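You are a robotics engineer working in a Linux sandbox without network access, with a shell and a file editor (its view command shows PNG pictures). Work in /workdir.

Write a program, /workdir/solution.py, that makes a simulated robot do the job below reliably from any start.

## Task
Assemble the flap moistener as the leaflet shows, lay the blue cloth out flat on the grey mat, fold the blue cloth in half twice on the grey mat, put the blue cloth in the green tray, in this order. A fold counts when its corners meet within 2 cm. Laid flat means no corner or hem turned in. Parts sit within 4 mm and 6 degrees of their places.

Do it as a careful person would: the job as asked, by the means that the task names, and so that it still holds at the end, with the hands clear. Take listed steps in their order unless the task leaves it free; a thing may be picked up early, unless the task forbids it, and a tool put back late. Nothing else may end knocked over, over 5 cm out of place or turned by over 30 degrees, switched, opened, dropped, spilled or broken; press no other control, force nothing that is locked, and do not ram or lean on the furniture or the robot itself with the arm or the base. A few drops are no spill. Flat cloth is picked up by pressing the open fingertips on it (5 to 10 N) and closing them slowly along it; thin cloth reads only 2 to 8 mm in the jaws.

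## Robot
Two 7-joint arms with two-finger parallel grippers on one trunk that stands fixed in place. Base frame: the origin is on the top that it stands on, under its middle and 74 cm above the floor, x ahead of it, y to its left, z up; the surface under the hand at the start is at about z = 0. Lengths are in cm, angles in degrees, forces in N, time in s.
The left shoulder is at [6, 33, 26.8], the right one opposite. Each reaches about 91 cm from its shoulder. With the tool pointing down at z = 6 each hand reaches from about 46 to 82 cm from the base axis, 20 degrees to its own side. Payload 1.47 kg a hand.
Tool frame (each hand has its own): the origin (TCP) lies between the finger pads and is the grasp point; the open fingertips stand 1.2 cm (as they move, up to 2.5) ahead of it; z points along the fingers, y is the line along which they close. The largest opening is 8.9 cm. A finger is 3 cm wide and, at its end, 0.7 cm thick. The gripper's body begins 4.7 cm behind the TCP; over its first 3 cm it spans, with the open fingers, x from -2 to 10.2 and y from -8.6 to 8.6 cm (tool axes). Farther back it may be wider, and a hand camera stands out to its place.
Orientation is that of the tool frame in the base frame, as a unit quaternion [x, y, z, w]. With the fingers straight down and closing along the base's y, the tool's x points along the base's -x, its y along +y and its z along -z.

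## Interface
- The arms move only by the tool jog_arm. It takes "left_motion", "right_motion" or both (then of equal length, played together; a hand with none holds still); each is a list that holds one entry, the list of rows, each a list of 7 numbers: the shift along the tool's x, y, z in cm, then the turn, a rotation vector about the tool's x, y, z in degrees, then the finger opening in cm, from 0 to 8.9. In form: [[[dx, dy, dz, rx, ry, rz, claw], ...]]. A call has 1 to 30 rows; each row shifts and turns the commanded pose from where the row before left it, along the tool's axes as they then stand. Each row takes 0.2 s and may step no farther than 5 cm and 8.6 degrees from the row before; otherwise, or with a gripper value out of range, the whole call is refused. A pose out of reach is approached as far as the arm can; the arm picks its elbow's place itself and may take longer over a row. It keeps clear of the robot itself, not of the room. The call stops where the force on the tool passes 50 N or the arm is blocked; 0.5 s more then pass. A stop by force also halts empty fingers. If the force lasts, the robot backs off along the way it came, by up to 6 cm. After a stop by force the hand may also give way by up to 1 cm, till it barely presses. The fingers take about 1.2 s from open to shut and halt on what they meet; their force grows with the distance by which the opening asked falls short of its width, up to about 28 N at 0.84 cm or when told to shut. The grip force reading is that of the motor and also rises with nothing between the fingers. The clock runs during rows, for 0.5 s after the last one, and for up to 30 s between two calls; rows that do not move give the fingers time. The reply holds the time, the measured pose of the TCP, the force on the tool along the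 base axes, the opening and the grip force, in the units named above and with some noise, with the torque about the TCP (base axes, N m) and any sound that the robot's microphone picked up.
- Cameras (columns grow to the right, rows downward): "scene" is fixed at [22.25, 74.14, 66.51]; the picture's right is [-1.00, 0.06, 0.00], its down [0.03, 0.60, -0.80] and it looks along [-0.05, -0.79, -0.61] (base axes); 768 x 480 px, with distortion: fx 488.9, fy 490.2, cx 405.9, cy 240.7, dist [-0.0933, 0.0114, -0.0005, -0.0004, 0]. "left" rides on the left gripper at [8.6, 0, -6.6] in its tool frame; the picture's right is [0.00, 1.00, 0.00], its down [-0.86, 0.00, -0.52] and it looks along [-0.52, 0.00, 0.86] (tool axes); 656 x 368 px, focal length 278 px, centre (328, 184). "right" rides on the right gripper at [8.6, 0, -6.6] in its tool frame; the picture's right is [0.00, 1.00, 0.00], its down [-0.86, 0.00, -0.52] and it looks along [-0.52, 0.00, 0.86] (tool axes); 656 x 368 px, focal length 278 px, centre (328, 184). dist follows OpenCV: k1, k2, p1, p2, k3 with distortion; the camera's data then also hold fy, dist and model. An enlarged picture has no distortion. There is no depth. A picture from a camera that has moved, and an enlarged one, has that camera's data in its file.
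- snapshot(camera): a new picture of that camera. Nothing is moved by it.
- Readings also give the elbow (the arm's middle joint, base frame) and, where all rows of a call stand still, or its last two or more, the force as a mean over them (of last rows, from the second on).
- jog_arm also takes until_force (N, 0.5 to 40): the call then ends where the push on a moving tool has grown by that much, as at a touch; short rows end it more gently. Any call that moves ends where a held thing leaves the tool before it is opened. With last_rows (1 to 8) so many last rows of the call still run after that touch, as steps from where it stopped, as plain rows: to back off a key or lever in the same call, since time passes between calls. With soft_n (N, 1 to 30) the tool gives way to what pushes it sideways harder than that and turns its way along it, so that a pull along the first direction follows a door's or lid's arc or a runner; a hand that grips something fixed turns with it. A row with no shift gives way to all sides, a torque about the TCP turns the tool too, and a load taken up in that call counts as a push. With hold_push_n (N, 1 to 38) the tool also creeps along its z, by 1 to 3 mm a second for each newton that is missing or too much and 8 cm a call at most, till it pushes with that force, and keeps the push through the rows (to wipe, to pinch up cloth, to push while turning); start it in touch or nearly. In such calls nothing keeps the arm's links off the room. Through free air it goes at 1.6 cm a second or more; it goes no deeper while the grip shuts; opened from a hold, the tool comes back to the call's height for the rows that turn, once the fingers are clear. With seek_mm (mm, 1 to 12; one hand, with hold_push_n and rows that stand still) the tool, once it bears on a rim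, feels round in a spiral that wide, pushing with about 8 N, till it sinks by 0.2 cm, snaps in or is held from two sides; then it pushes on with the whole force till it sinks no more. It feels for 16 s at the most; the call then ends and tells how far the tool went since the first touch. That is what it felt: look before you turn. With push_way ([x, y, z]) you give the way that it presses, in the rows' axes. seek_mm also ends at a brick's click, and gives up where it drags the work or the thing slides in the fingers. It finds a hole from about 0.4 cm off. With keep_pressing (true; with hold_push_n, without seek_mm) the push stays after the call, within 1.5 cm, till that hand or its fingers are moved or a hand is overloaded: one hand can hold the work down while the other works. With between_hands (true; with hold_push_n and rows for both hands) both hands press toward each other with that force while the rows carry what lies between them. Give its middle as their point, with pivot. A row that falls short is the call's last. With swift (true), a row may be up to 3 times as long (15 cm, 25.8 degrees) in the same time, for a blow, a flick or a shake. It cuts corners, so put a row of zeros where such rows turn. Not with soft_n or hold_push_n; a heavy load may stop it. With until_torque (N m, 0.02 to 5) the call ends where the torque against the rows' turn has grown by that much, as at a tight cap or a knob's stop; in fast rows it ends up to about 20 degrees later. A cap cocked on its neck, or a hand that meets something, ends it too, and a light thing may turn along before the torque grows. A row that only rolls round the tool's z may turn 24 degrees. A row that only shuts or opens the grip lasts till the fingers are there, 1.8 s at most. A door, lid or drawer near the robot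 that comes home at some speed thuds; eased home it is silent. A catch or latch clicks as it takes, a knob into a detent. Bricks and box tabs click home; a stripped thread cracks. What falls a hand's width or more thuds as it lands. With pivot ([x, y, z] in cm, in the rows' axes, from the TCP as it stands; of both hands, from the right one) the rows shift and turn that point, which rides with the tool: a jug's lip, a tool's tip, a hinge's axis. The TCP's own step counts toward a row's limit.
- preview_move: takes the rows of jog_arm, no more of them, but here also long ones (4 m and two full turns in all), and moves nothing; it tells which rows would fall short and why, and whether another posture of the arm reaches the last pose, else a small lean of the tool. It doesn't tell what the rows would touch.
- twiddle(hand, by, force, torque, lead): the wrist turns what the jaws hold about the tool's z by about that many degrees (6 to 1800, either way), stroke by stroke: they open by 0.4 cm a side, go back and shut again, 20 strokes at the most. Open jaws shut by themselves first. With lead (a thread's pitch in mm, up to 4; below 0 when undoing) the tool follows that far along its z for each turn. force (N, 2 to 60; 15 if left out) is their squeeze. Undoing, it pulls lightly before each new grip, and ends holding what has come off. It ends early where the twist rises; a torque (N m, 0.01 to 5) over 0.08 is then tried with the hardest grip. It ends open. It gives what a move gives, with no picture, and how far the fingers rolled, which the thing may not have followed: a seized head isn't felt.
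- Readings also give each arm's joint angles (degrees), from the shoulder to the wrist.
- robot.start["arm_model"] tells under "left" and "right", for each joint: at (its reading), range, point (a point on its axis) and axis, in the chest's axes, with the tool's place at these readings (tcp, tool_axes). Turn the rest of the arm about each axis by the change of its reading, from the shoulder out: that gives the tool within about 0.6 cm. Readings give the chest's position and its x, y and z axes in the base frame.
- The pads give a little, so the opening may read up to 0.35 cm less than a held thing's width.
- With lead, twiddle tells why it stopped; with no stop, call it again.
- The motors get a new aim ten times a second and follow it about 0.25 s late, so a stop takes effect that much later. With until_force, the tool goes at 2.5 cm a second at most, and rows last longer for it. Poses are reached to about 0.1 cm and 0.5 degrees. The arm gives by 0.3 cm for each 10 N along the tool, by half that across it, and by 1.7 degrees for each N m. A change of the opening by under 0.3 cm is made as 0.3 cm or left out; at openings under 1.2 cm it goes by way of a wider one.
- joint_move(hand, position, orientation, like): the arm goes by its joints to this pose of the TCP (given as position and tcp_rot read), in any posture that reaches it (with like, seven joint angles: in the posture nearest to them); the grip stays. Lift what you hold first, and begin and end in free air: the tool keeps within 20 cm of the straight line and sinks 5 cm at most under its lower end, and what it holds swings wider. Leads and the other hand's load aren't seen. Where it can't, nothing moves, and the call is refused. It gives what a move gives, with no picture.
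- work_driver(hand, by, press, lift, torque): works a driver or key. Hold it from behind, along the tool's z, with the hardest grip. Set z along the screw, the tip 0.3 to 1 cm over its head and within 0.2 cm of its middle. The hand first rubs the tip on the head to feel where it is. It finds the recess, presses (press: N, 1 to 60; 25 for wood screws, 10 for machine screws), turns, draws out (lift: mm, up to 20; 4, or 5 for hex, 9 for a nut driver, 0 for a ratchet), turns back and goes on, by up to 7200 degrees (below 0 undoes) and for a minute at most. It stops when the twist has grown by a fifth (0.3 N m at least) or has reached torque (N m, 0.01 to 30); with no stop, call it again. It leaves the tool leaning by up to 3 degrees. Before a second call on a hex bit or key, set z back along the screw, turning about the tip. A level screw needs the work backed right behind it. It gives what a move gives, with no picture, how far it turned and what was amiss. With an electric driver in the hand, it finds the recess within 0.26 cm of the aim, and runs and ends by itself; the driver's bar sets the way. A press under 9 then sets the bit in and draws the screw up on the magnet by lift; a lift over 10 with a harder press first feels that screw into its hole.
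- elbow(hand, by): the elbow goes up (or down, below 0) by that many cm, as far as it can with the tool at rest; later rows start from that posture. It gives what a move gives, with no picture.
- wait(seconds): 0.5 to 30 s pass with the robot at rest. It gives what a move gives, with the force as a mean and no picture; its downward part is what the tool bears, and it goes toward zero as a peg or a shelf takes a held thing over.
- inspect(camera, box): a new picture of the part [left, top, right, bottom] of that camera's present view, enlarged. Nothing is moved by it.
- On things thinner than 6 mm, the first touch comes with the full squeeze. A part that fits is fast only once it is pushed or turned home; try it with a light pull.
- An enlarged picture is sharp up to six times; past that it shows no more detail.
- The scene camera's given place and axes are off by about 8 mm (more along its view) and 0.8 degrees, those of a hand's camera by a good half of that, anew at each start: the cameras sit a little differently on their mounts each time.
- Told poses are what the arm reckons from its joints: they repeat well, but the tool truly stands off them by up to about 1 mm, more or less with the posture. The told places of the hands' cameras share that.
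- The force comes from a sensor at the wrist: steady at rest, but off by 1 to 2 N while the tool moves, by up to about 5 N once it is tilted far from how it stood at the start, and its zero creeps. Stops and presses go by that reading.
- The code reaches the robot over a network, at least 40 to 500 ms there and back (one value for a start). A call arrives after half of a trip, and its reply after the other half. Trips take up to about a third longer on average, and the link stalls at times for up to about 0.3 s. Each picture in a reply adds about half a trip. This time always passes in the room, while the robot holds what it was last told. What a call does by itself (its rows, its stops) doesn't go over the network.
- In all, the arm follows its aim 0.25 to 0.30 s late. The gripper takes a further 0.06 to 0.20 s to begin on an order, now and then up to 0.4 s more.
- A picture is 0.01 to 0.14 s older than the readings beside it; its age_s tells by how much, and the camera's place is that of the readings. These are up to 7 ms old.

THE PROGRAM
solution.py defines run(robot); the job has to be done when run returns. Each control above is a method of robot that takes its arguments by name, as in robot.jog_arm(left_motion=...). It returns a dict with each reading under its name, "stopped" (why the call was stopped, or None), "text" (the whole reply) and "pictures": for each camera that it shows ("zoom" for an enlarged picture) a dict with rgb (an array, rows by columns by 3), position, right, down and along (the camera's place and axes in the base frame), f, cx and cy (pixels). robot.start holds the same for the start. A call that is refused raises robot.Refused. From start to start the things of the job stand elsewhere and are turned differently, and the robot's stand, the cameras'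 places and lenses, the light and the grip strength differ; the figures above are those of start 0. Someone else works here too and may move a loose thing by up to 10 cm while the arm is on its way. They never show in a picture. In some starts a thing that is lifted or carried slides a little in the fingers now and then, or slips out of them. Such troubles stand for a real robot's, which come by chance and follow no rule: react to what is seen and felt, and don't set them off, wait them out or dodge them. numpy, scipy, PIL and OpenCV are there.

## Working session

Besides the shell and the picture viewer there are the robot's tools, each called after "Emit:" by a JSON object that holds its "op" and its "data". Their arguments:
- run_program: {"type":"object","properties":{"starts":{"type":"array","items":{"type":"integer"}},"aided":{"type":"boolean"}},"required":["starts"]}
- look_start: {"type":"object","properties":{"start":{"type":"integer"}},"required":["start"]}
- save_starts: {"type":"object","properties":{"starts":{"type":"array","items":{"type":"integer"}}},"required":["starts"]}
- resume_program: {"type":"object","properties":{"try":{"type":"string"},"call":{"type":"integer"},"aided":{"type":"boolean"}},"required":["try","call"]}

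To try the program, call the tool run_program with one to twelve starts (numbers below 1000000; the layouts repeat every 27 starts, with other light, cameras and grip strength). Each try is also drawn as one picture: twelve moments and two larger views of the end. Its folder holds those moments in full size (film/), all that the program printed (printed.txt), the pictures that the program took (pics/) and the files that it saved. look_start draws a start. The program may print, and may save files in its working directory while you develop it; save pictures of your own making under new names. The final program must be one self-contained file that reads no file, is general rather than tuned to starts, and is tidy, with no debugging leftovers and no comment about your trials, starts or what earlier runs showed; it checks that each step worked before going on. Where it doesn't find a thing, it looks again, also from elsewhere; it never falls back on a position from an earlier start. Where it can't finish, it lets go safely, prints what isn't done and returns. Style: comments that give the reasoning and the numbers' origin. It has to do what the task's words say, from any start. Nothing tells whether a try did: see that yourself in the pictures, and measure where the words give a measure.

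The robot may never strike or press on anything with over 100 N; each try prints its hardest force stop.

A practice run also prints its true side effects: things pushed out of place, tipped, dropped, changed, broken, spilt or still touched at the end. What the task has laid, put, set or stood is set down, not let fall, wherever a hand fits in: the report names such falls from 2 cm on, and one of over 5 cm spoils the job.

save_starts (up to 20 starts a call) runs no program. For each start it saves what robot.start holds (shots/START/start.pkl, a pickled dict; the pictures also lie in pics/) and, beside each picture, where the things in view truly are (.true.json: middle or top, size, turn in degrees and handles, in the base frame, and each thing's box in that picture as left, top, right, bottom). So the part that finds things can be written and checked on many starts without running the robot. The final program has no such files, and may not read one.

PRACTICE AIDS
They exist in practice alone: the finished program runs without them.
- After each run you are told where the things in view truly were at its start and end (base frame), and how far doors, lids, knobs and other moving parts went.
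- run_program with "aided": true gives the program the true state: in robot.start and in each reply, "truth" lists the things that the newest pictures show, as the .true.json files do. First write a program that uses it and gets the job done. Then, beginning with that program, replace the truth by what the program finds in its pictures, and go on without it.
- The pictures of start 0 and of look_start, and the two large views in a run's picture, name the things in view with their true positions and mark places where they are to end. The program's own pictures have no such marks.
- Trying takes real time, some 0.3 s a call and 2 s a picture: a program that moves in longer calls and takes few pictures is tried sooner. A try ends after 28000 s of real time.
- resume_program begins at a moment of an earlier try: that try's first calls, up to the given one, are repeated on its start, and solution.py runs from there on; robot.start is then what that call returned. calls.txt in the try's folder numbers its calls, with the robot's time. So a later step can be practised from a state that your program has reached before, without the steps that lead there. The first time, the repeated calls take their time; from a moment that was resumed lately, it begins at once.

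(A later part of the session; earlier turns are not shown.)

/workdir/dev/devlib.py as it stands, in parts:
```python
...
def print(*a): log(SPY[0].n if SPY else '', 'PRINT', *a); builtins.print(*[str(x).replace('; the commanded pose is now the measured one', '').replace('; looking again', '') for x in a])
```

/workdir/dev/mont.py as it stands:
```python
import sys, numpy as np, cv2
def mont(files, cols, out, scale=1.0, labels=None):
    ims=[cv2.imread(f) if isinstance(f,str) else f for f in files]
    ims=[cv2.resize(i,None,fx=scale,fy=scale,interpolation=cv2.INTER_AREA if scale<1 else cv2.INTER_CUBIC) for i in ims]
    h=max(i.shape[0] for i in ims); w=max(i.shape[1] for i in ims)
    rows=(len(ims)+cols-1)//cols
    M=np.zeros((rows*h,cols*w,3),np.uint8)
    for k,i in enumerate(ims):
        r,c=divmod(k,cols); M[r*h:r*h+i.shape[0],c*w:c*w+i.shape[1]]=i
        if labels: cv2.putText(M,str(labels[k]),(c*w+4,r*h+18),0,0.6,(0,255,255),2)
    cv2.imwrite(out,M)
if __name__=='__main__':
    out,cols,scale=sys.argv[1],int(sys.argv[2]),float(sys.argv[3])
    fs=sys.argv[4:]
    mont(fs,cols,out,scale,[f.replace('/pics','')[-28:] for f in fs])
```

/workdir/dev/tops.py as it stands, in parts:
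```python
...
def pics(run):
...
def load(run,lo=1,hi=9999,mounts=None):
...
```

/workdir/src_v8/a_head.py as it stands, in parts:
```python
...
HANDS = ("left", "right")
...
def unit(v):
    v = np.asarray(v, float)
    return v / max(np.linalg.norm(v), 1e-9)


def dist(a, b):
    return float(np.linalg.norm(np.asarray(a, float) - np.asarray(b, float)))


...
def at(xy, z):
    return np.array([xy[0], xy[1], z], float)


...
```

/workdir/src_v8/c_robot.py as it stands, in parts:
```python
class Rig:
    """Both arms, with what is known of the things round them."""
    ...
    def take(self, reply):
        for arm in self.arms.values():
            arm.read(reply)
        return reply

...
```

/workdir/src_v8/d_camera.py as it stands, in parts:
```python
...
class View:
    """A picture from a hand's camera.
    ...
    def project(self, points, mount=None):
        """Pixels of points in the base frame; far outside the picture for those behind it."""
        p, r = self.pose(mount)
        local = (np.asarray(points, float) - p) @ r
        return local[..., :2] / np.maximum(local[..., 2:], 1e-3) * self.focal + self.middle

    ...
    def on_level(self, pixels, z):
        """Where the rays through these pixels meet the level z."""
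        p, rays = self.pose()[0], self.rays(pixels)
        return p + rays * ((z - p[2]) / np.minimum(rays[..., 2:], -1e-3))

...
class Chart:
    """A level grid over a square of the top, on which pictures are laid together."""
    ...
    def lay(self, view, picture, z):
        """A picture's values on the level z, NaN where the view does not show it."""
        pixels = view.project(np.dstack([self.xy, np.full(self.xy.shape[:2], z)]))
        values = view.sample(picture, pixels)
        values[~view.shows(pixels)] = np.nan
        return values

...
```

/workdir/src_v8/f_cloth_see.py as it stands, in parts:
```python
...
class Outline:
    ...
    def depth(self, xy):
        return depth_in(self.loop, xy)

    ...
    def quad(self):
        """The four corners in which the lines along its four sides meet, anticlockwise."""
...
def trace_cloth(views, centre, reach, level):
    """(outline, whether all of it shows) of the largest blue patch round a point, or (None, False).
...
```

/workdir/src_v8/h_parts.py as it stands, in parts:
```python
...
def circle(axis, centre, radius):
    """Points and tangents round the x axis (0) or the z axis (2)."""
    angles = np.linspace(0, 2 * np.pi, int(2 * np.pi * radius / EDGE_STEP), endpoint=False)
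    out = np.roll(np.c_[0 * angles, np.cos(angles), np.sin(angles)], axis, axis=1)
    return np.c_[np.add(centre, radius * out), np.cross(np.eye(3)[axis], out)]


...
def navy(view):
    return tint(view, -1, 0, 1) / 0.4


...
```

```bash
cd /workdir/dev; python3 cl.py 071_start4 071_start20 071_start3 | cut -c1-230
```

```text
== 071_start4
 | CLOTH BEGINS 193.8
122 A0.21 long 19 | p l 0.4 | trail (5s)
135 A0.37 long 27 | p l 0.1 | trail (4s)
146 A0.39 long 36 | p l 0.2 r 0.2 | stretch 36.3 | spread38FT
163 A0.41 long 37 | p l 0.3 | trail (3s)
174 A0.33 long 30 | p l 0.3 | trail
185 A0.39 long 29 | p l 0.3 | trail (4s)
196 A0.38 long 31 | p l 0.2 | trail
207 A0.37 long 28 | p l 0.3 | trail (4s)
218 A0.40 long 35 | p l 0.2 r 0.2 | !stopped in row 9 (right hand): the held thing left the tool; the commanded pose is now the measured one
237 A0.29 long 29 | p l 0.3 | trail (3s)
250 A0.27 long 23 sides [15.2 26.8 14.8 13.5] cut [-0.4 6.6 0.3 0.8] over 10.0 T0.28 | p l 0.2 | trail (4s)
261 A0.41 long 32 | p l 0.2 r 0.5 | stretch 30.5 | spread38FT
277 A0.68 long 35 | p l 0.2 r 0.2 | stretch 25.4 | spread28FT
294 A0.97 long 39 sides [28.5 27.9 27.3 28.1] cut [0.8 0.6 1.8 0.1] over 15.0 T0.96 | c0:0.8T | c0:1.8T
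310 A0.98 long 40 sides [28.3 27.6 28.0 28.5] cut [0.8 1.9 0.1 0.1] over 10.7 T0.97 | c1:2.0T
320 A0.98 long 40 sides [28.3 27.9 27.9 28.5] cut [0.7 1.5 0.2 0.3] over 10.9 T0.96 | c2:1.6T
336 A0.98 long 39 sides [28.3 27.7 27.9 28.6] cut [0.8 2.0 0.1 0.2] over 10.8 T0.96 | c3:2.0T
346 A0.98 long 40 sides [28.3 27.7 27.8 28.6] cut [0.8 1.7 0.2 0.2] over 10.9 T0.96 | c4:1.8T
356 A0.98 long 40 sides [28.3 27.7 27.9 28.6] cut [0.8 1.8 0.1 0.2] over 10.9 T0.96 | c5:1.9T
372 A0.97 long 39 sides [28.4 27.7 27.8 28.5] cut [0.8 2.4 0.1 0.2] over 10.8 T0.96 | c6:2.5T
382 A0.98 long 40 sides [28.4 27.7 27.8 28.6] cut [0.8 2.1 0.2 0.2] over 10.9 T0.96 | c7:2.1T
392 A0.98 long 39 sides [28.3 27.8 27.8 28.5] cut [0.7 2.0 0.1 0.2] over 10.8 T0.96 | spread28TF | spread28TF | p l 0.2 r 0.3 | stretch 21.4 | spread28TT
414 A0.97 long 40 sides [28.1 28.4 27.9 27.8] cut [0.6 2.9 0.5 0.1] over 14.2 T0.96 | c0:2.9T
422 A0.98 long 40 sides [28.3 28.5 27.9 27.8] cut [0.6 1.7 0.5 0.1] over 14.2 T0.97 | c1:1.7T
430 A0.97 long 40 sides [28.1 28.4 27.9 27.8] cut [0.6 1.8 0.5 0.1] over 14.2 T0.97 | c2:1.9T
444 A0.97 long 40 sides [28.2 28.4 27.9 27.9] cut [0.7 1.9 0.5 0.1] over 14.3 T0.96 | c3:1.9T
452 A0.98 long 40 sides [28.3 28.6 27.9 27.8] cut [0.7 1.6 0.5 0.1] over 14.3 T0.97 | c4:1.6T
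460 A0.98 long 40 sides [28.1 28.4 28.0 27.9] cut [0.7 1.5 0.5 0.1] over 14.2 T0.97 | c5:1.6T
474 A0.98 long 40 sides [28.1 28.5 28.0 27.9] cut [0.6 1.7 0.5 0.1] over 14.2 T0.97 | c6:1.8T
482 A0.98 long 40 sides [28.2 28.4 27.9 27.9] cut [0.7 1.3 0.5 0.1] over 14.2 T0.96 | c7:1.4T
490 A0.97 long 40 sides [28.1 28.3 28.0 27.9] cut [0.7 1.6 0.5 0.1] over 14.2 T0.96 | p l 0.2 r 0.2 | stretch 23.8 | spread28TT
507 A0.97 long 40 sides [28.6 28.6 27.6 27.6] cut [1.0 1.7 0.6 1.0] over 16.3 T0.96 | c0:1.0T | c0:1.7T | c0:1.0T
529 A0.98 long 40 sides [28.7 28.5 27.6 27.9] cut [0.6 1.3 0.5 0.] over 18.9 T0.98 | c1:1.4T
538 A0.99 long 40 sides [29.0 28.9 27.4 27.9] cut [0.5 1.4 0.4 0.0] over 19.0 T0.99 | c2:1.4T
554 A0.99 long 40 sides [28.9 28.5 27.5 28.0] cut [0.5 1.6 0.4 0.0] over 18.9 T0.98 | c3:1.6T
564 A0.99 long 40 sides [28.9 28.6 27.5 28.0] cut [0.6 1.2 0.4 0.0] over 18.9 T0.98 | c4:1.3T
574 A0.99 long 40 sides [28.6 27.5 28.0 29.0] cut [1.6 0.5 0.0 0.6] over 18.9 T0.98 | c5:1.6T
590 A0.99 long 40 sides [29.0 28.6 27.4 28.0] cut [0.6 1.8 0.4 0.0] over 18.9 T0.98 | c6:1.8T
600 A0.99 long 40 sides [29.0 28.6 27.5 28.0] cut [0.6 1.4 0.4 0.] over 19.0 T0.98 | c7:1.4T
610 A0.99 long 40 sides [29.1 28.6 27.4 28.0] cut [0.6 1.7 0.3 -0.0] over 18.9 T0.98 | !the right arm has no free way to [58. 15. 11.]
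616 A0.99 long 40 sides [29.1 28.7 27.4 28.1] cut [0.6 1.6 0.4 0.0] over 19.0 T0.98 | c0:1.7T
626 A0.99 long 40 sides [29.0 28.6 27.4 28.1] cut [0.6 1.3 0.4 0.0] over 18.9 T0.98 | c1:1.3T
636 A0.99 long 40 sides [29.1 28.5 27.4 28.1] cut [0.6 1.6 0.4 0.0] over 18.9 T0.98 | c2:1.6T
652 A0.99 long 40 sides [28.9 28.6 27.5 28.0] cut [0.6 1.6 0.5 -0.0] over 19.0 T0.98 | c3:1.6T
662 A0.99 long 40 sides [29.0 28.6 27.5 28.1] cut [0.6 1.2 0.4 0.0] over 19.0 T0.98 | c4:1.2T | PRINT Giving up: is not folded in the tray. | PRINT Not done: lay flat, fold it and put it in the tray.
== 071_start20
 | CLOTH BEGINS 265.3
143 A0.27 long 23 sides [14.0 21.5 12.2 14.7] cut [0.2 1.6 1.9 0.8] over -3.7 T0.27 | p l 0.2 | trail
165 A0.50 long 36 sides [18.7 33.4 13.7 31.4] cut [0.8 3.8 1.3 5.4] over 7.9 T0.5 | p l 0.2 r 0.1 | stretch 35.4 | spread38FT
181 A0.39 long 36 | p l 0.3 r 0.1 | stretch 19.8 | spread28FT
199 A0.69 long 35 | p l 0.2 r 0.2 | stretch 25.0 | spread28FT
216 A0.95 long 39 sides [28.0 28.4 28.3 27.2] cut [2.4 1.9 0.7 1.8] over 8.9 T0.94 | c0:2.5T | c0:2.0T | c0:1.9T
241 A0.97 long 38 sides [28.4 28.4 28.3 27.8] cut [1.4 2.0 0.6 1.8] over 8.8 T0.96 | c1:1.5T | c1:2.0T | c1:1.8T
265 A0.98 long 41 sides [28.8 28.6 28.1 27.7] cut [1.1 0.6 0.7 1.5] over 8.8 T0.97 | c2:1.2T | c2:1.6T
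298 A0.97 long 40 sides [28.7 28.5 27.9 27.9] cut [1.3 0.5 0.8 1.7] over 8.7 T0.97 | c3:1.3T | c3:1.8T
316 A0.98 long 41 sides [28.3 28.6 28.2 27.8] cut [0.9 0.6 0.8 1.8] over 8.5 T0.97 | c4:1.8T
326 A0.98 long 41 sides [28.5 28.6 28.2 27.9] cut [1.0 0.6 0.8 1.8] over 8.5 T0.97 | c5:1.8T
342 A0.98 long 40 sides [28.7 28.6 28.0 28.0] cut [1.0 0.6 0.7 1.9] over 8.4 T0.97 | c6:2.0T
352 A0.98 long 40 sides [28.6 28.6 28.1 28.0] cut [1.0 0.6 0.7 1.8] over 8.5 T0.97 | c7:1.8T
362 A0.98 long 41 sides [28.7 28.6 28.1 28.0] cut [1.0 0.6 0.7 1.7] over 8.5 T0.97 | p l 0.2 r 0.2 | stretch 23.8 | spread28TT
380 A0.99 long 40 sides [28.7 28.5 28.3 28.4] cut [1.3 1.5 0.7 1.3] over 9.7 T0.98 | c0:1.3T | c0:1.6T | c0:1.3T
404 A1.00 long 40 sides [28.8 28.5 28.3 28.5] cut [0.7 0.4 0.7 0.7] over 9.7 T0.99 | plan_next 1.7 | slide [40. 28.] -> [30. 28.] by -2
415 A1.02 long 41 sides [28.7 28.6 28.6 28.8] cut [0.6 0.3 0.7 0.8] over -0.2 T1.0 | plan_next 1.7 | p l 0.2 r 0.4 | halve bed [36. 20.] 0
431 A0.52 long 33 sides [14.4 28.6 14.5 29.2] cut [0.9 -0.1 0.0 0.5] over -1.4 T0.51 | ## folds 1 carried 0 ways [180] misfit 0.8 D 0.6 (xy 0.6) 1.5 (xy 1.2) | plan_next 0.8 | p l 0.4 r 0.2 | fold toward -91 lean [([33., 4.]), ([1
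448 A0.26 long 21 sides [15.0 15.0 14.0 14.3] cut [0.5 1.1 0.4 0.2] over -1.3 T0.27 | ## folds 2 carried 0 ways [-180, -91] misfit 0.9 D 1.9 xy 1.8 | stroke K True
456 A0.26 long 21 sides [15.0 15.0 14.1 14.3] cut [0.5 1.0 0.4 0.3] over -1.4 T0.27 | ## folds 2 carried 0 ways [-175, -87] misfit 0.9 D 1.9 xy 1.7 | plan_next 1.9 | p r 1.0 | carry
475 A0.30 long 25 | ## folds 2 carried 1 ways [-178, -90] misfit 12.2 D 14.8 xy 14.8 | p r 0.2 | trail
487 A0.44 long 31 | p l 0.6 r 0.2 | stretch 28.8 | spread38FT
505 A0.45 long 32 | p l 0.2 r 0.1 | stretch 23.6 | spread28FT
523 A0.71 long 35 | p l 0.2 r 0.1 | stretch 22.9 | spread28FT
539 A0.98 long 40 sides [27.7 27.6 28.5 29.2] cut [1. 0.8 1.5 0.9] over 8.3 T0.96 | c0:1.0T | c0:0.9T | c0:1.5T | c0:0.9T
570 A0.99 long 40 sides [28.9 28.3 27.9 28.3] cut [0.6 0.6 0.3 1.6] over 8.8 T0.98 | c1:1.6T
580 A1.00 long 40 sides [29.1 28.4 28.1 28.5] cut [0.6 0.6 0.4 1.6] over 9.7 T0.98 | c2:1.6T
596 A1.00 long 40 sides [29.2 28.5 27.9 28.2] cut [0.7 0.6 0.5 0.0] over 9.8 T0.97 | plan_next 1.7 | slide [40. 28.] -> [30. 28.] by -1
607 A1.01 long 41 sides [29.0 28.0 28.6 28.9] cut [0.7 0.6 0.0 0.7] over -0.2 T0.98 | plan_next 1.7 (5s) | p l 0.2 r 0.4 | halve bed [36. 20.] 179
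623 A0.51 long 32 sides [28.4 14.5 29.5 14.3] cut [0.0 0.2 0.9 1.3] over -1.6 T0.5 | ## folds 1 carried 0 ways [0] misfit 1.2 D 1.6 (xy 1.6) 0.6 (xy 0.6) | p l 0.2 r 0.1 | stretch 26.6 | spread28FT
640 A0.99 long 40 sides [28.0 27.9 28.6 29.2] cut [0.8 0.7 1.2 1.0] over 9.6 T1.0 | c0:0.9T | c0:1.2T | c0:1.1T
662 A1.00 long 40 sides [28.0 28.0 28.6 29.2] cut [0.9 0.6 0.4 0.6] over 9.7 T1.0 | c1:0.9T
671 A1.00 long 40 sides [28.0 28.1 28.5 29.0] cut [0.5 0.7 0.4 0.6] over 9.7 T1.0 | plan_next 1.7 (15s) | slide [40. 27.] -> [30. 26.] by 1
682 A1.02 long 40 sides [28.8 28.6 28.5 28.9] cut [0.7 0.4 0.7 0.5] over -0.1 T0.99 | plan_next 1.7 | p l 0.2 r 0.2 | halve bed [36. 20.] 0
698 A0.52 long 32 sides [14.5 28.9 14.6 28.4] cut [0.2 0.2 0.2 0.4] over -1.5 T0.5 | ## folds 1 carried 0 ways [180] misfit 0.6 D 1.1 (xy 0.6) 0.8 (xy 0.7) | plan_next 0.8 | p l 0.3 r 0.1 | fold toward -92 lean [([33., 4.]), ([13.
714 A0.27 long 22 sides [14.5 14.7 15.6 15.3] cut [0.5 1.0 0.6 2.1] over -1.6 T0.27 | ## folds 2 carried 0 ways [178, -92] misfit 1.5 D 19.4 xy 19.4 | stroke K True
722 A0.27 long 20 sides [14.7 14.8 15.7 15.0] cut [0.4 1.0 0.5 2.1] over -1.7 T0.28 | ## folds 2 carried 0 ways [-176, -92] misfit 1.5 D 19.6 xy 19.6 | p l 0.1 | trail
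734 A0.27 long 25 sides [25.2 18.6 21.7 3.6] cut [0.8 1. 0.3 4.2] over -7.1 T0.27 | p l 0.5 | trail
746 A0.29 long 28 | p l 0.3 | trail
762 A0.37 long 28 | p l 0.3 | trail
774 A0.47 long 30 sides [7.2 25.7 30.0 32.6] cut [-0.4 6.0 0.4 6.8] over 10.5 T0.47 | p r 0.3 | trail (6s)
787 A0.43 long 30 | p r 0.2 | trail
799 A0.38 long 26 | p l 0.6 | trail
817 A0.37 long 28 | p r 0.2 | trail
829 A0.29 long 28 | p l 0.2 | trail
842 A0.28 long 26 sides [14.1 21.3 12.5 28.6] cut [-0.0 5.7 0.6 6.4] over -4.0 T0.28 | p l 0.2 | trail | PRINT Giving up: is not folded in the tray. | PRINT Not done: lay flat, fold it and put it in the tray.
== 071_start3
 | CLOTH BEGINS 304.3
211 A0.22 long 20 | p r 0.2 | trail (7s)
224 A0.64 long 40 | p l 0.2 r 0.2 | stretch 37.4 | spread38FT
240 A0.51 long 38 sides [21.7 40.0 20.5 11.8] cut [1.0 0.4 2.5 0.5] over 18.1 T0.52 | p l 0.2 r 0.2 | stretch 26.5 | spread28FT
257 A1.00 long 40 sides [28.5 28.2 28.5 28.5] cut [0.4 1.0 0.1 0.5] over 3.6 T0.99 | c0:1.0F | slide [25. -14.] -> [28. -11.] by 0
266 A1.00 long 40 sides [28.0 28.6 28.2 28.8] cut [0.4 0.8 0.2 0.5] over 6.6 T0.99 | c1:0.9T
276 A1.00 long 40 sides [28.1 28.5 28.2 28.7] cut [0.4 0.7 0.3 0.5] over 6.7 T0.99 | plan_next 1.4 | slide [28. -11.] -> [21. -13.] by 2
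289 A1.01 long 41 sides [28.4 28.6 28.5 29.0] cut [0.4 0.7 0.2 0.5] over -0.2 T0.98 | plan_next 0.2 (8s) | p l 0.2 r 0.2 | halve bed [19. -12.] 44
305 A0.50 long 32 sides [28.3 14.3 27.6 14.7] cut [0.9 0.4 0.0 0.1] over -2.8 T0.5 | ## folds 1 carried 0 ways [-135] misfit 0.8 D 2.9 (xy 2.9) 1.9 (xy 1.5) | plan_next -2.5 | slide [20. -12.] -> [23. -10.] by 1
313 A0.51 long 32 sides [27.6 14.5 28.6 14.6] cut [0.5 0.2 0.2 0.6] over -0.8 T0.51 | ## folds 1 carried 0 ways [-135] misfit 0.8 D 2.9 (xy 2.9) 2.0 (xy 1.6) | plan_next -0.0 | p l 0.4 r 0.9 | fold toward 137 lean [([31., -29.]), 
328 A0.26 long 20 sides [14.1 14.2 14.5 16.2] cut [0.8 0.3 0.1 2.3] over -3.9 T0.27 | ## folds 2 carried 0 ways [-134, 137] misfit 2.0 D 16.4 xy 16.4 | p l 0.2 | trail (7s)
347 A0.46 long 35 sides [30.7 20.4 26.8 27.9] cut [0.3 4.1 0.0 11.9] over 7.2 T0.46 | p l 0.2 r 0.9 | stretch 37.7 | spread38FT
365 A0.51 long 36 sides [32.0 23.5 18.6 28.9] cut [0.6 4.7 -0.2 2.9] over 20.8 T0.51 | p l 0.2 r 0.2 | stretch 23.0 | spread28FT
389 A0.96 long 40 sides [27.3 27.8 28.4 28.1] cut [0.2 1.2 0.6 0.5] over 3.7 T0.95 | c0:1.3T
400 A0.99 long 40 sides [27.9 27.8 28.5 28.7] cut [0.3 0.5 0.4 0.7] over 7.6 T0.98 | plan_next 1.4 | slide [27. -19.] -> [21. -13.] by -0
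410 A1.00 long 40 sides [28.1 27.5 28.8 28.9] cut [0.3 0.4 0.4 0.7] over -0.4 T0.97 | plan_next 0.1 (8s) | p l 0.2 r 0.2 | halve bed [19. -12.] 44
426 A0.51 long 32 sides [28.5 14.4 28.0 14.5] cut [0.6 0.8 -0.0 0.1] over -2.5 T0.5 | ## folds 1 carried 0 ways [-135] misfit 0.4 D 0.5 (xy 0.5) 1.0 (xy 0.6) | plan_next -2.5 | slide [20. -12.] -> [23. -10.] by 0
434 A0.51 long 32 sides [28.2 14.5 28.6 14.4] cut [0.4 0.7 0.2 0.2] over -0.6 T0.51 | ## folds 1 carried 0 ways [-135] misfit 0.4 D 0.5 (xy 0.5) 0.9 (xy 0.6) | plan_next -0.5 | p l 0.4 r 0.9 | fold toward 135 lean [([31., -28.]), 
449 A0.26 long 20 sides [15.0 14.4 14.3 14.1] cut [1.4 0.3 0.0 1.3] over -3.7 T0.26 | ## folds 2 carried 0 ways [-135, 135] misfit 0.9 D 10.4 xy 10.4 | stroke K False | plan_next 2.0 | p r 0.7 | carry
464 A0.26 long 21 sides [14.8 14.0 14.1 16.1] cut [2.1 0.3 0.0 0.5] over 44.8 T0.26 | ## folds 2 carried 1 ways [-132, 137] misfit 1.9 D 3.6 xy 3.5 | p r 0.1 | trail
476 A0.42 long 32 | p l 0.2 r 0.2 | stretch 31.0 | spread38FT
494 A0.42 long 33 | p l 0.2 r 0.2 | stretch 23.8 | spread28FT
515 A0.95 long 40 sides [28.8 28.1 26.9 27.6] cut [1.9 0.8 0.9 1.6] over 4.4 T0.94 | c0:2.0T | c0:0.8T | c0:1.0T | c0:1.6T
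551 A0.96 long 40 sides [28.8 28.2 26.6 27.9] cut [1.3 0.6 0.8 -0.1] over 4.7 T0.95 | c1:1.4T | c1:0.9T
569 A0.98 long 40 sides [28.5 28.0 27.6 28.3] cut [0.7 0.6 0.6 0.5] over 4.0 T0.97 | plan_next 1.4 | slide [26. -13.] -> [21. -13.] by -3
581 A1.00 long 40 sides [28.6 28.4 27.9 28.8] cut [0.6 0.4 0.6 0.0] over -0.3 T0.97 | plan_next 0.2 (7s) | p l 0.2 r 0.2 | halve bed [19. -12.] 44
602 A0.49 long 31 sides [28.6 13.9 27.9 14.1] cut [1.4 0.2 0.0 -0.2] over -3.0 T0.49 | ## folds 1 carried 0 ways [-135] misfit 0.5 D 0.8 (xy 0.3) 1.4 (xy 1.3) | plan_next -2.5 | slide [19. -12.] -> [23. -10.] by 3
610 A0.50 long 32 sides [28.1 14.1 28.5 14.5] cut [1.6 0.2 0.1 0.0] over -0.7 T0.5 | ## folds 1 carried 0 ways [-135] misfit 0.3 D 0.7 (xy 0.4) 1.4 (xy 1.4) | plan_next -0.4 | p l 0.2 r 0.3 | fold toward 137 lean [([31., -29.]), (
625 A0.24 long 20 sides [14.2 14.0 13.9 14.5] cut [0.5 0.8 1.2 0.4] over -3.8 T0.26 | ## folds 2 carried 0 ways [-135, 137] misfit 0.3 D 2.5 xy 2.1 | stroke K False | plan_next 2.0 | p r 0.4 | carry
643 A0.24 long 20 sides [12.7 13.6 14.0 15.5] cut [0.9 0.3 0.1 1.4] over 45.2 T0.24 | ## folds 2 carried 1 ways [-133, 137] misfit 1.5 D 2.0 xy 1.9 | stroke K True
651 A0.24 long 20 sides [12.7 13.6 14.0 15.6] cut [1. 0.3 0.2 1.4] over 45.2 T0.25 | ## folds 2 carried 1 ways [-137, 130] misfit 1.5 D 1.9 xy 1.6 | p r 0.2 | trail
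663 A0.35 long 31 | p r 0.2 | trail
676 A0.36 long 27 | p r 0.2 | trail
689 A0.34 long 31 | p l 0.2 r 0.2 | stretch 34.3 | spread38FT
709 A0.42 long 36 | p l 0.3 r 0.2 | stretch 21.5 | spread28FT
725 A0.70 long 37 | p l 0.2 r 0.2 | stretch 25.6 | spread28FT
741 A0.96 long 40 sides [28.3 27.7 27.5 27.9] cut [1.3 0.4 0.6 0.3] over 6.9 T0.94 | c0:1.3T
750 A0.96 long 40 sides [28.2 27.7 27.5 27.9] cut [0.9 0.4 0.6 0.3] over 6.9 T0.94 | c1:1.0T
758 A0.96 long 40 sides [28.2 27.7 27.4 27.8] cut [0.6 0.4 0.6 0.3] over 6.9 T0.94 | plan_next 1.4 | slide [29. -15.] -> [21. -13.] by -1
770 A1.00 long 40 sides [28.8 28.3 28.1 28.6] cut [0.7 0.3 0.8 0.3] over 0.0 T0.98 | plan_next 0.2 (8s) | p l 0.2 r 0.2 | halve bed [19. -12.] 44
785 A0.51 long 32 sides [29.0 14.5 27.7 14.4] cut [0.9 0.9 0.0 -0.0] over -2.5 T0.5 | ## folds 1 carried 0 ways [-135] misfit 0.7 D 1.7 (xy 1.6) 0.9 (xy 0.5) | plan_next -2.5 | slide [19. -12.] -> [23. -10.] by 1
793 A0.51 long 32 sides [28.7 14.5 28.5 14.4] cut [0.6 0.5 0.4 0.2] over -0.6 T0.51 | ## folds 1 carried 0 ways [-135] misfit 0.4 D 1.7 (xy 1.7) 0.9 (xy 0.5) | plan_next -0.7 | p l 0.6 r 0.2 | fold toward 136 lean [([31., -28.]), 
808 A0.25 long 21 sides [14.8 14.4 13.9 14.1] cut [0.5 0.5 0.7 0.1] over -4.4 T0.25 | ## folds 2 carried 0 ways [-135, 136] misfit 0.6 D 2.6 xy 2.4 | stroke K False | plan_next 1.9 | p r 0.8 | !stopped in row 4 (right hand): the h
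823 A0.25 long 21 sides [14.5 14.2 13.5 14.4] cut [0.6 0.4 0.4 0.1] over -4.4 T0.25 | !has been moved
836 A0.25 long 21 sides [14.8 14.2 13.5 14.4] cut [0.6 0.5 0.4 0.1] over -4.4 T0.25 | !has been moved
849 A0.25 long 21 sides [14.9 14.2 13.5 14.4] cut [0.6 0.5 0.4 0.1] over -4.4 T0.25 | p l 0.2 | !slipped out of the fingers | PRINT Giving up: is not folded in the tray. | PRINT Not done: lay flat, fold it and put it in the tray.
```

```bash
cd /workdir/dev; cat > corner.py <<'EOF'
from tops import *
# corner.py cols run:n,n ... : close-up of the worst corner at these looks, with the true corner (x, y offset from the quad's corner, and z)
rb=type('R',(),{})(); rb.start=pickle.load(open('/workdir/shots/1/start.pkl','rb')); rig=Rig(rb); ims=[];lab=[]; H=float(os.environ.get('H',6))
for a in sys.argv[2:]:
    run,ns=a.split(':'); run='/workdir/runs/'+run; M=pickle.load(open(run+'/mounts.pkl','rb')); T=None
    for d in pics(run):
        for t in d['truth'] or []:
            if t['name']=='blue cloth': T=t
        h=d['tag']
        if h in HANDS and str(d['n']) in ns.split(','):
            rig.take(d['read']); rig.arms[h].mount[:]=M[h]; v=View(d['pic'],rig.arms[h],[]); out=trace_cloth([v],np.array(T['centre'][:2]),30,0.2)[0]; q=out.quad(); c=min(q,key=out.depth)
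            k=min(np.array(T['own_corners']),key=lambda k:dist(k[:2],c)); inw=unit(out.centre-c); m=c+inw*2.5
            ch=Chart(m,H,H/100); im=np.nan_to_num(np.dstack([ch.lay(v,np.float32(v.rgb[...,j]),0.2) for j in (2,1,0)])); P=lambda k:((v.on_level(v.project(np.array(k)),0.2)[:2]-m+H)/ch.step).astype(int).tolist()
            g=v.rgb[navy(v)>0.8][:,::-1].mean(0); im=np.ascontiguousarray(np.clip((im-g)*2+140,0,255).astype(np.uint8))
            cv2.circle(im,P(k),3,(0,0,255),1); cv2.circle(im,P(at(c,0.2)),2,(0,255,0),1)
            ims.append(im); lab.append('%s %d c%.1f i%.1f z%.1f'%(run.split('start')[1],d['n'],-out.depth(c),(k[:2]-c)@inw,k[2]))
mont(ims,int(sys.argv[1]),'/workdir/view/a.png',1,lab)
EOF
OMP_NUM_THREADS=1 python3 corner.py 6 071_start4:294,310,320,336,346,372,414,422,430,444,460,482,507,529,538,554,564,610 071_start20:265,298,326,362,570,580; python3 cl.py 071_start19 | cut -c1-150 | grep -E "c[0-9]:" | head -20
```

```text
172 A0.98 long 40 sides [28.5 28.4 28.1 27.7] cut [1.5 2.0 0.2 0.6] over 10.2 T0.97 | c0:1.6T | c0:2.0T
189 A0.99 long 40 sides [28.5 28.4 28.2 27.8] cut [0.6 1.9 0.2 0.5] over 10.2 T0.97 | c1:1.9T
199 A0.99 long 40 sides [28.7 28.4 28.1 28.4] cut [0.6 2.0 0.1 0.6] over 9.8 T0.98 | c2:2.0T
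215 A0.99 long 40 sides [28.7 28.4 28.1 28.4] cut [0.6 2.4 0.1 0.5] over 9.8 T0.97 | c3:2.4T
225 A0.99 long 40 sides [28.6 28.4 28.2 28.4] cut [0.6 2.2 0.1 0.5] over 9.8 T0.97 | c4:2.2T
235 A0.99 long 40 sides [28.7 28.5 28.1 28.2] cut [0.6 2.1 0.1 0.4] over 9.3 T0.99 | c5:2.1T
251 A0.99 long 40 sides [28.8 28.4 28.0 28.3] cut [0.5 2.4 0.0 0.5] over 9.4 T0.98 | c6:2.5T
261 A0.99 long 40 sides [28.8 28.4 28.1 28.4] cut [0.6 2.2 0.1 0.5] over 9.4 T0.98 | c7:2.3T
292 A0.98 long 40 sides [28.1 28.6 28.4 28.2] cut [1.8 2.1 0.5 0.5] over 9.9 T0.97 | c0:1.8T | c0:2.1T
308 A1.00 long 40 sides [28.5 28.7 28.4 28.3] cut [0.0 1.2 0.4 0.4] over 9.8 T0.99 | c1:1.3T
318 A1.01 long 40 sides [28.5 28.6 28.5 28.5] cut [0.0 1.3 0.4 0.4] over 10.0 T1.0 | c2:1.3T
328 A1.01 long 40 sides [28.5 28.6 28.5 28.5] cut [0.0 1.2 0.4 0.4] over 9.9 T1.0 | c3:1.3F | slide [39. 20.] -> [37. 25.] by 0
338 A1.01 long 40 sides [28.3 28.9 28.4 28.7] cut [0.1 1.2 0.6 0.4] over 7.9 T1.0 | c4:1.2T
348 A1.01 long 40 sides [28.4 28.8 28.4 28.7] cut [0.1 1.2 0.6 0.4] over 7.9 T1.0 | c5:1.2T
364 A1.01 long 40 sides [28.3 28.8 28.4 28.7] cut [0.2 1.3 0.6 0.4] over 7.9 T1.0 | c6:1.3T
```

View /workdir/view/a.png

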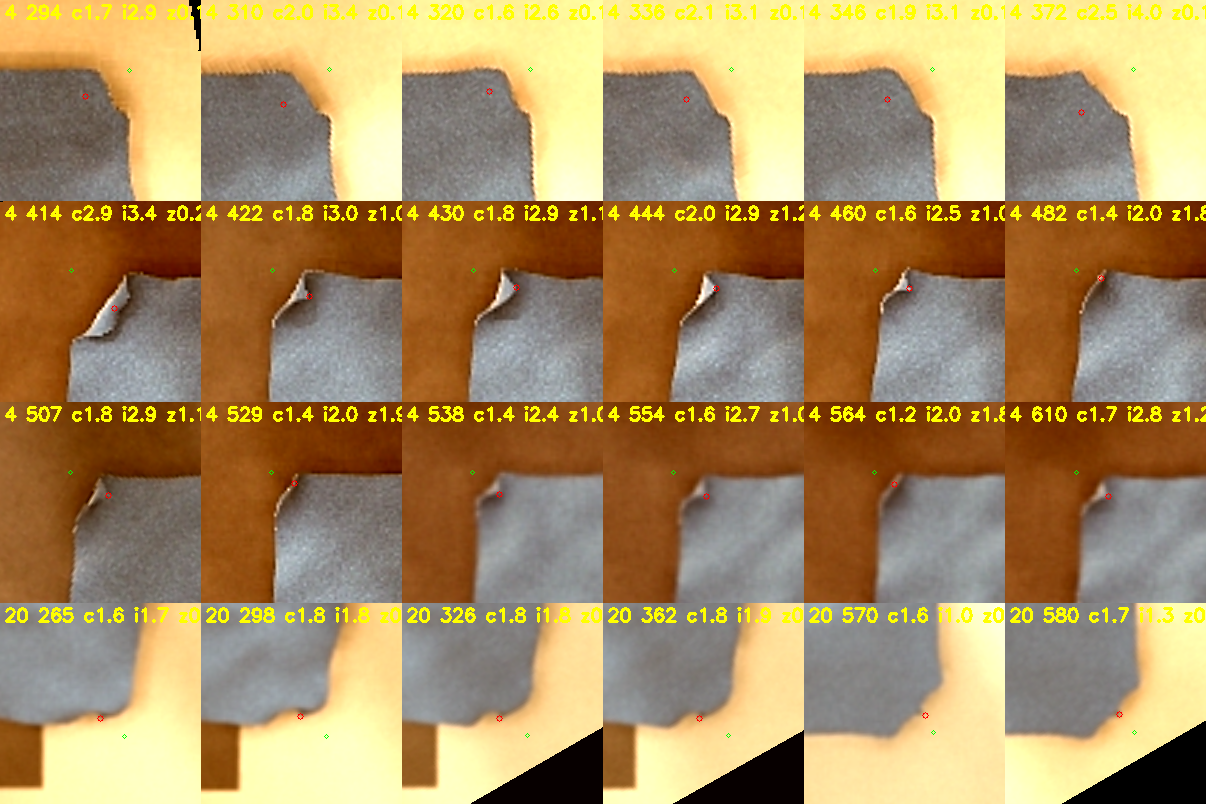

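```bash
cd /workdir; cd dev; python3 - <<'EOF'
from tops import *
for d in pics('/workdir/runs/071_start4'):
    if d['n']==482:
        print([t for t in d['truth'] if t['name']=='blue cloth']); break
EOF
cat go.sh build.sh full.py tail.py | cut -c1-260; ls
```

```text
[{'name': 'blue cloth', 'centre': [39.6, 25.1, 0.2], 'corners': [[28.0, 10.4, 0.7], [53.9, 11.9, 0.9], [52.7, 39.9, 0.1], [25.5, 37.9, 0.8]], 'top_z': 1.8, 'own_corners': [[25.5, 37.9, 0.8], [28.0, 11.2, 1.8], [53.9, 11.9, 0.9], [52.7, 39.9, 0.1]], 'lies_open': 0.96}]
#!/bin/bash
# go.sh exp.py 'overrides'
cd /workdir; echo -e "$2" > /tmp/over.py; dev/build.sh dev/clothlog.py dev/state.py dev/fl.py dev/$1 /tmp/over.py dev/tail.py
#!/bin/bash
cd /workdir; cat src/[a-y]_*.py dev/devlib.py "$@" > solution.py; python3 -m py_compile solution.py; date
def Kc(): return np.array(SPY[0].T['blue cloth']['own_corners'])
def report(tag, folds):
    if 'blue cloth' not in SPY[0].T: return
    k = Kc(); D = np.linalg.norm(k[:, None] - k[None], axis=2); X = np.linalg.norm(k[:, None, :2] - k[None, :, :2], axis=2)
    if folds == 2: log('  ##', tag, 'D %.1f xy %.1f' % (D.max(), X.max()))
    elif folds == 1:
        ps = min((((0, 1), (2, 3)), ((0, 3), (1, 2))), key=lambda ps: D[ps[0]] + D[ps[1]]); log('  ##', tag, 'D', *['%.1f (xy %.1f)' % (D[p], X[p]) for p in ps])
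_l2 = ClothHands.look
def _look2(s, *a):
    r = _l2(s, *a)
    if getattr(s, 'ways', None): report('folds %d carried %d ways %s misfit %.1f' % (len(s.ways), s.carried, [round(heading(w)) for w in s.ways], s.misfit(r)), len(s.ways))
    return r
ClothHands.look = _look2
_wrap(Folder, 'fold', lambda s, a, r: 'toward %.0f lean %s' % (heading(a[3]), [np.round(np.degrees(a[1][7][x][1][:2, 2] @ np.array([a[3], left_of(a[3])]).T * -1)) for x in s.arms]))
_wrap(Folder, 'carry', lambda s, a, r: '')
_wrap(Folder, 'halve', lambda s, a, r: 'bed %s %d' % (a[3][1][1].round(), a[3][1][2]))
_wrap(ClothHands, 'stroke', lambda s, a, r: 'K %s' % r if s.ways else None)
_wrap(Folder, 'plan_next', lambda s, a, r: None if a[2] != -2.5 or sys._getframe(2).f_code.co_name != 'step' else '%.2f' % r[0])
import sys
_survey = survey
def survey(rig):
    mat, views = _survey(rig); RIG.append((rig, mat))
    pickle.dump({h: rig.arms[h].mount for h in HANDS}, open('mounts.pkl', 'wb'))
    return mat, views
RIG = []
_pa = Folder.put_away
def _put_away(s):
    pickle.dump((s.mat, ''), open('mat.pkl', 'wb'))
    pickle.dump({n: (type(o).__name__, o.__dict__) for n, o in s.rig.obstacles.items()}, open('room.pkl', 'wb'))
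    log(SPY[0].n, 'CLOTH BEGINS', SPY[0].last['time_s']); _pa(s)
Folder.put_away = _put_away
_run = run
def run(robot):
    _run(Spy(robot))
run = guarded(run)
build.sh
capdef.py
capfit.py
caps.py
chk.py
chk2.py
chk3.py
chk4.py
chk5.py
chk6.py
chk7.py
cl.py
cl.sh
clothlog.py
cols.py
corner.py
crop.py
devlib.py
draw.py
ed.py
exp1.py
exp10.py
exp11.py
exp12.py
exp13.py
exp14.py
exp15.py
exp16.py
exp17.py
exp18.py
exp19.py
exp2.py
exp20.py
exp21.py
exp22.py
exp23.py
exp24.py
exp25.py
exp26.py
exp27.py
exp28.py
exp29.py
exp29all.py
exp3.py
exp4.py
exp5.py
exp5lib.py
exp6.py
exp7.py
exp7lib.py
exp8.py
exp9.py
expcommon.py
firsts.py
fl.py
full.py
gaps.py
geo.py
go.sh
go2.sh
guards.py
hangs.py
heaps.py
lanes.py
last.sh
lay2.py
layouts.py
lib0.py
mkstate.py
mont.py
outs.py
raw.py
rect.py
res.sh
res2.sh
seq.py
sheet.py
show.py
state.py
t_all.py
t_feas.py
t_fit.py
t_hems.py
t_home.py
t_ik.py
t_map.py
t_parts.py
t_plan.py
t_prof.py
t_rad.py
t_rad2.py
t_room.py
t_room2.py
t_why.py
t_x.py
t_y.py
tail.py
tops.py
truth.py
v.py
which.py
```

```bash
cd /workdir/dev; H=17 python3 crop.py 4 0.85 071_start20:698,714,456,475 071_start3:313,328,434,449,464,610,625,643; for a in "071_start20 698 714" "071_start3 313 328" "071_start3 434 449"; do set -- $a; echo $a; sed -n "$2,$3p" ../runs/$1/spy.txt | grep -E "hold_push|L[0-9]+ .* R[0-9]+ " | sed -E 's/ q\[[^]]*\]//g' | cut -c1-190; done
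```

```text
071_start20 698 714
702 2751 1875.3 jog_arm {} L4 p[41.62, 33.63, 4.91] f[-1.1, 1.2, 1.1] o4.15 R4 p[29.36, 33.67, 4.19] f[-0.7, 0.3, -0.4] o5.8
706 2770 1884.7 jog_arm {'hold_push_n': 8} L14 p[41.53, 31.77, 2.94] f[-2.7, 1.5, 8.4] o0.31
707 2784 1889.3 jog_arm {'hold_push_n': 8} R19 p[31.3, 32.23, 2.64] f[-1.3, 1.5, 7.1] o0.19
708 2801 1894.5 jog_arm {} L21 p[40.15, 7.29, 4.34] f[-0.7, 1.1, -0.7] o0.25 R21 p[29.69, 7.91, 4.2] f[-0.3, 0.3, -0.1] o0.19
709 2807 1896.8 jog_arm {} L6 p[40.1, 7.2, 4.41] f[-1.0, 1.3, -0.6] o1.52 R6 p[29.67, 7.91, 4.3] f[-0.3, 0.4, -0.2] o1.43
710 2811 1898.5 jog_arm {} L4 p[40.31, 5.52, 7.31] f[-0.9, 1.2, -0.7] o1.52 R4 p[27.94, 7.27, 7.01] f[-0.2, 0.3, -0.2] o1.43
711 2812 1900.9 jog_arm {} L3 p[40.12, 6.19, 11.7] f[-0.7, 1.2, -0.2] o1.52 R3 p[28.63, 7.59, 11.5] f[-0.4, 0.4, -0.5] o1.43
071_start3 313 328
316 1157 633.5 jog_arm {} L3 p[37.21, -16.03, 5.25] f[-0.1, 0.2, 0.3] o4.2 R3 p[28.21, -24.33, 4.71] f[1.0, 0.1, 0.4] o5.76 stops so far: 1, the hardest at 50 N
320 1176 642.1 jog_arm {'hold_push_n': 8} L14 p[36.0, -15.19, 2.91] f[1.9, -1.9, 7.6] o0.4 stops so far: 1, the hardest at 50 N
321 1191 646.5 jog_arm {'hold_push_n': 8} R19 p[28.16, -21.72, 2.62] f[0.1, -2.2, 5.5] o0.96 stops so far: 1, the hardest at 50 N
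322 1213 652.0 jog_arm {} L21 p[17.81, 2.91, 4.61] f[0.0, 0.0, 0.3] o0.16 R21 p[12.75, -6.4, 4.42] f[1.0, 0.2, 0.5] o0.96 stops so far: 1, the hardest at 50 N
323 1219 654.3 jog_arm {} L6 p[17.81, 2.91, 4.6] f[-0.1, -0.1, 0.3] o1.44 R6 p[12.73, -6.35, 4.14] f[1.2, -0.1, 0.5] o1.48 stops so far: 1, the hardest at 50 N
324 1224 655.6 jog_arm {} L4 p[17.68, 5.13, 7.04] f[0.0, -0.1, 0.2] o1.44 R4 p[12.67, -6.41, 7.51] f[1.3, -0.1, 0.1] o1.48 stops so far: 1, the hardest at 50 N
325 1228 657.0 jog_arm {} L4 p[18.35, 4.26, 11.84] f[-0.1, 0.7, -0.2] o1.44 R4 p[12.67, -6.46, 11.56] f[1.2, 0.3, 0.2] o1.48 stops so far: 1, the hardest at 50 N
071_start3 434 449
437 1727 973.7 jog_arm {} L3 p[37.02, -16.2, 5.23] f[-0.4, 0.0, 0.1] o4.24 R3 p[28.46, -24.7, 4.67] f[1.3, 0.1, 0.3] o5.84 stops so far: 1, the hardest at 50 N
441 1749 982.4 jog_arm {'hold_push_n': 8} L14 p[35.89, -15.39, 2.9] f[2.3, -2.5, 6.2] o0.4 stops so far: 1, the hardest at 50 N
442 1761 986.8 jog_arm {'hold_push_n': 8} R19 p[28.48, -22.03, 2.65] f[0.9, -1.3, 4.7] o0.92 stops so far: 1, the hardest at 50 N
443 1777 991.6 jog_arm {} L21 p[18.07, 2.97, 4.59] f[-0.1, -0.2, 0.5] o0.4 R21 p[12.3, -5.5, 4.41] f[1.5, -0.2, 0.0] o0.92 stops so far: 1, the hardest at 50 N
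444 1782 994.2 jog_arm {} L6 p[18.08, 2.97, 4.62] f[0.1, -0.2, 0.4] o1.44 R6 p[12.33, -5.52, 4.18] f[1.0, -0.2, 0.0] o1.52 stops so far: 1, the hardest at 50 N
445 1785 995.6 jog_arm {} L4 p[18.01, 5.21, 7.08] f[-0.1, -0.2, 0.2] o1.44 R4 p[12.3, -5.54, 7.53] f[1.0, -0.1, -0.6] o1.52 stops so far: 1, the hardest at 50 N
446 1786 997.1 jog_arm {} L4 p[18.65, 4.31, 11.88] f[-0.4, 0.3, 0.1] o1.44 R4 p[12.33, -5.58, 11.54] f[1.2, -0.1, -0.4] o1.52 stops so far: 1, the hardest at 50 N
```

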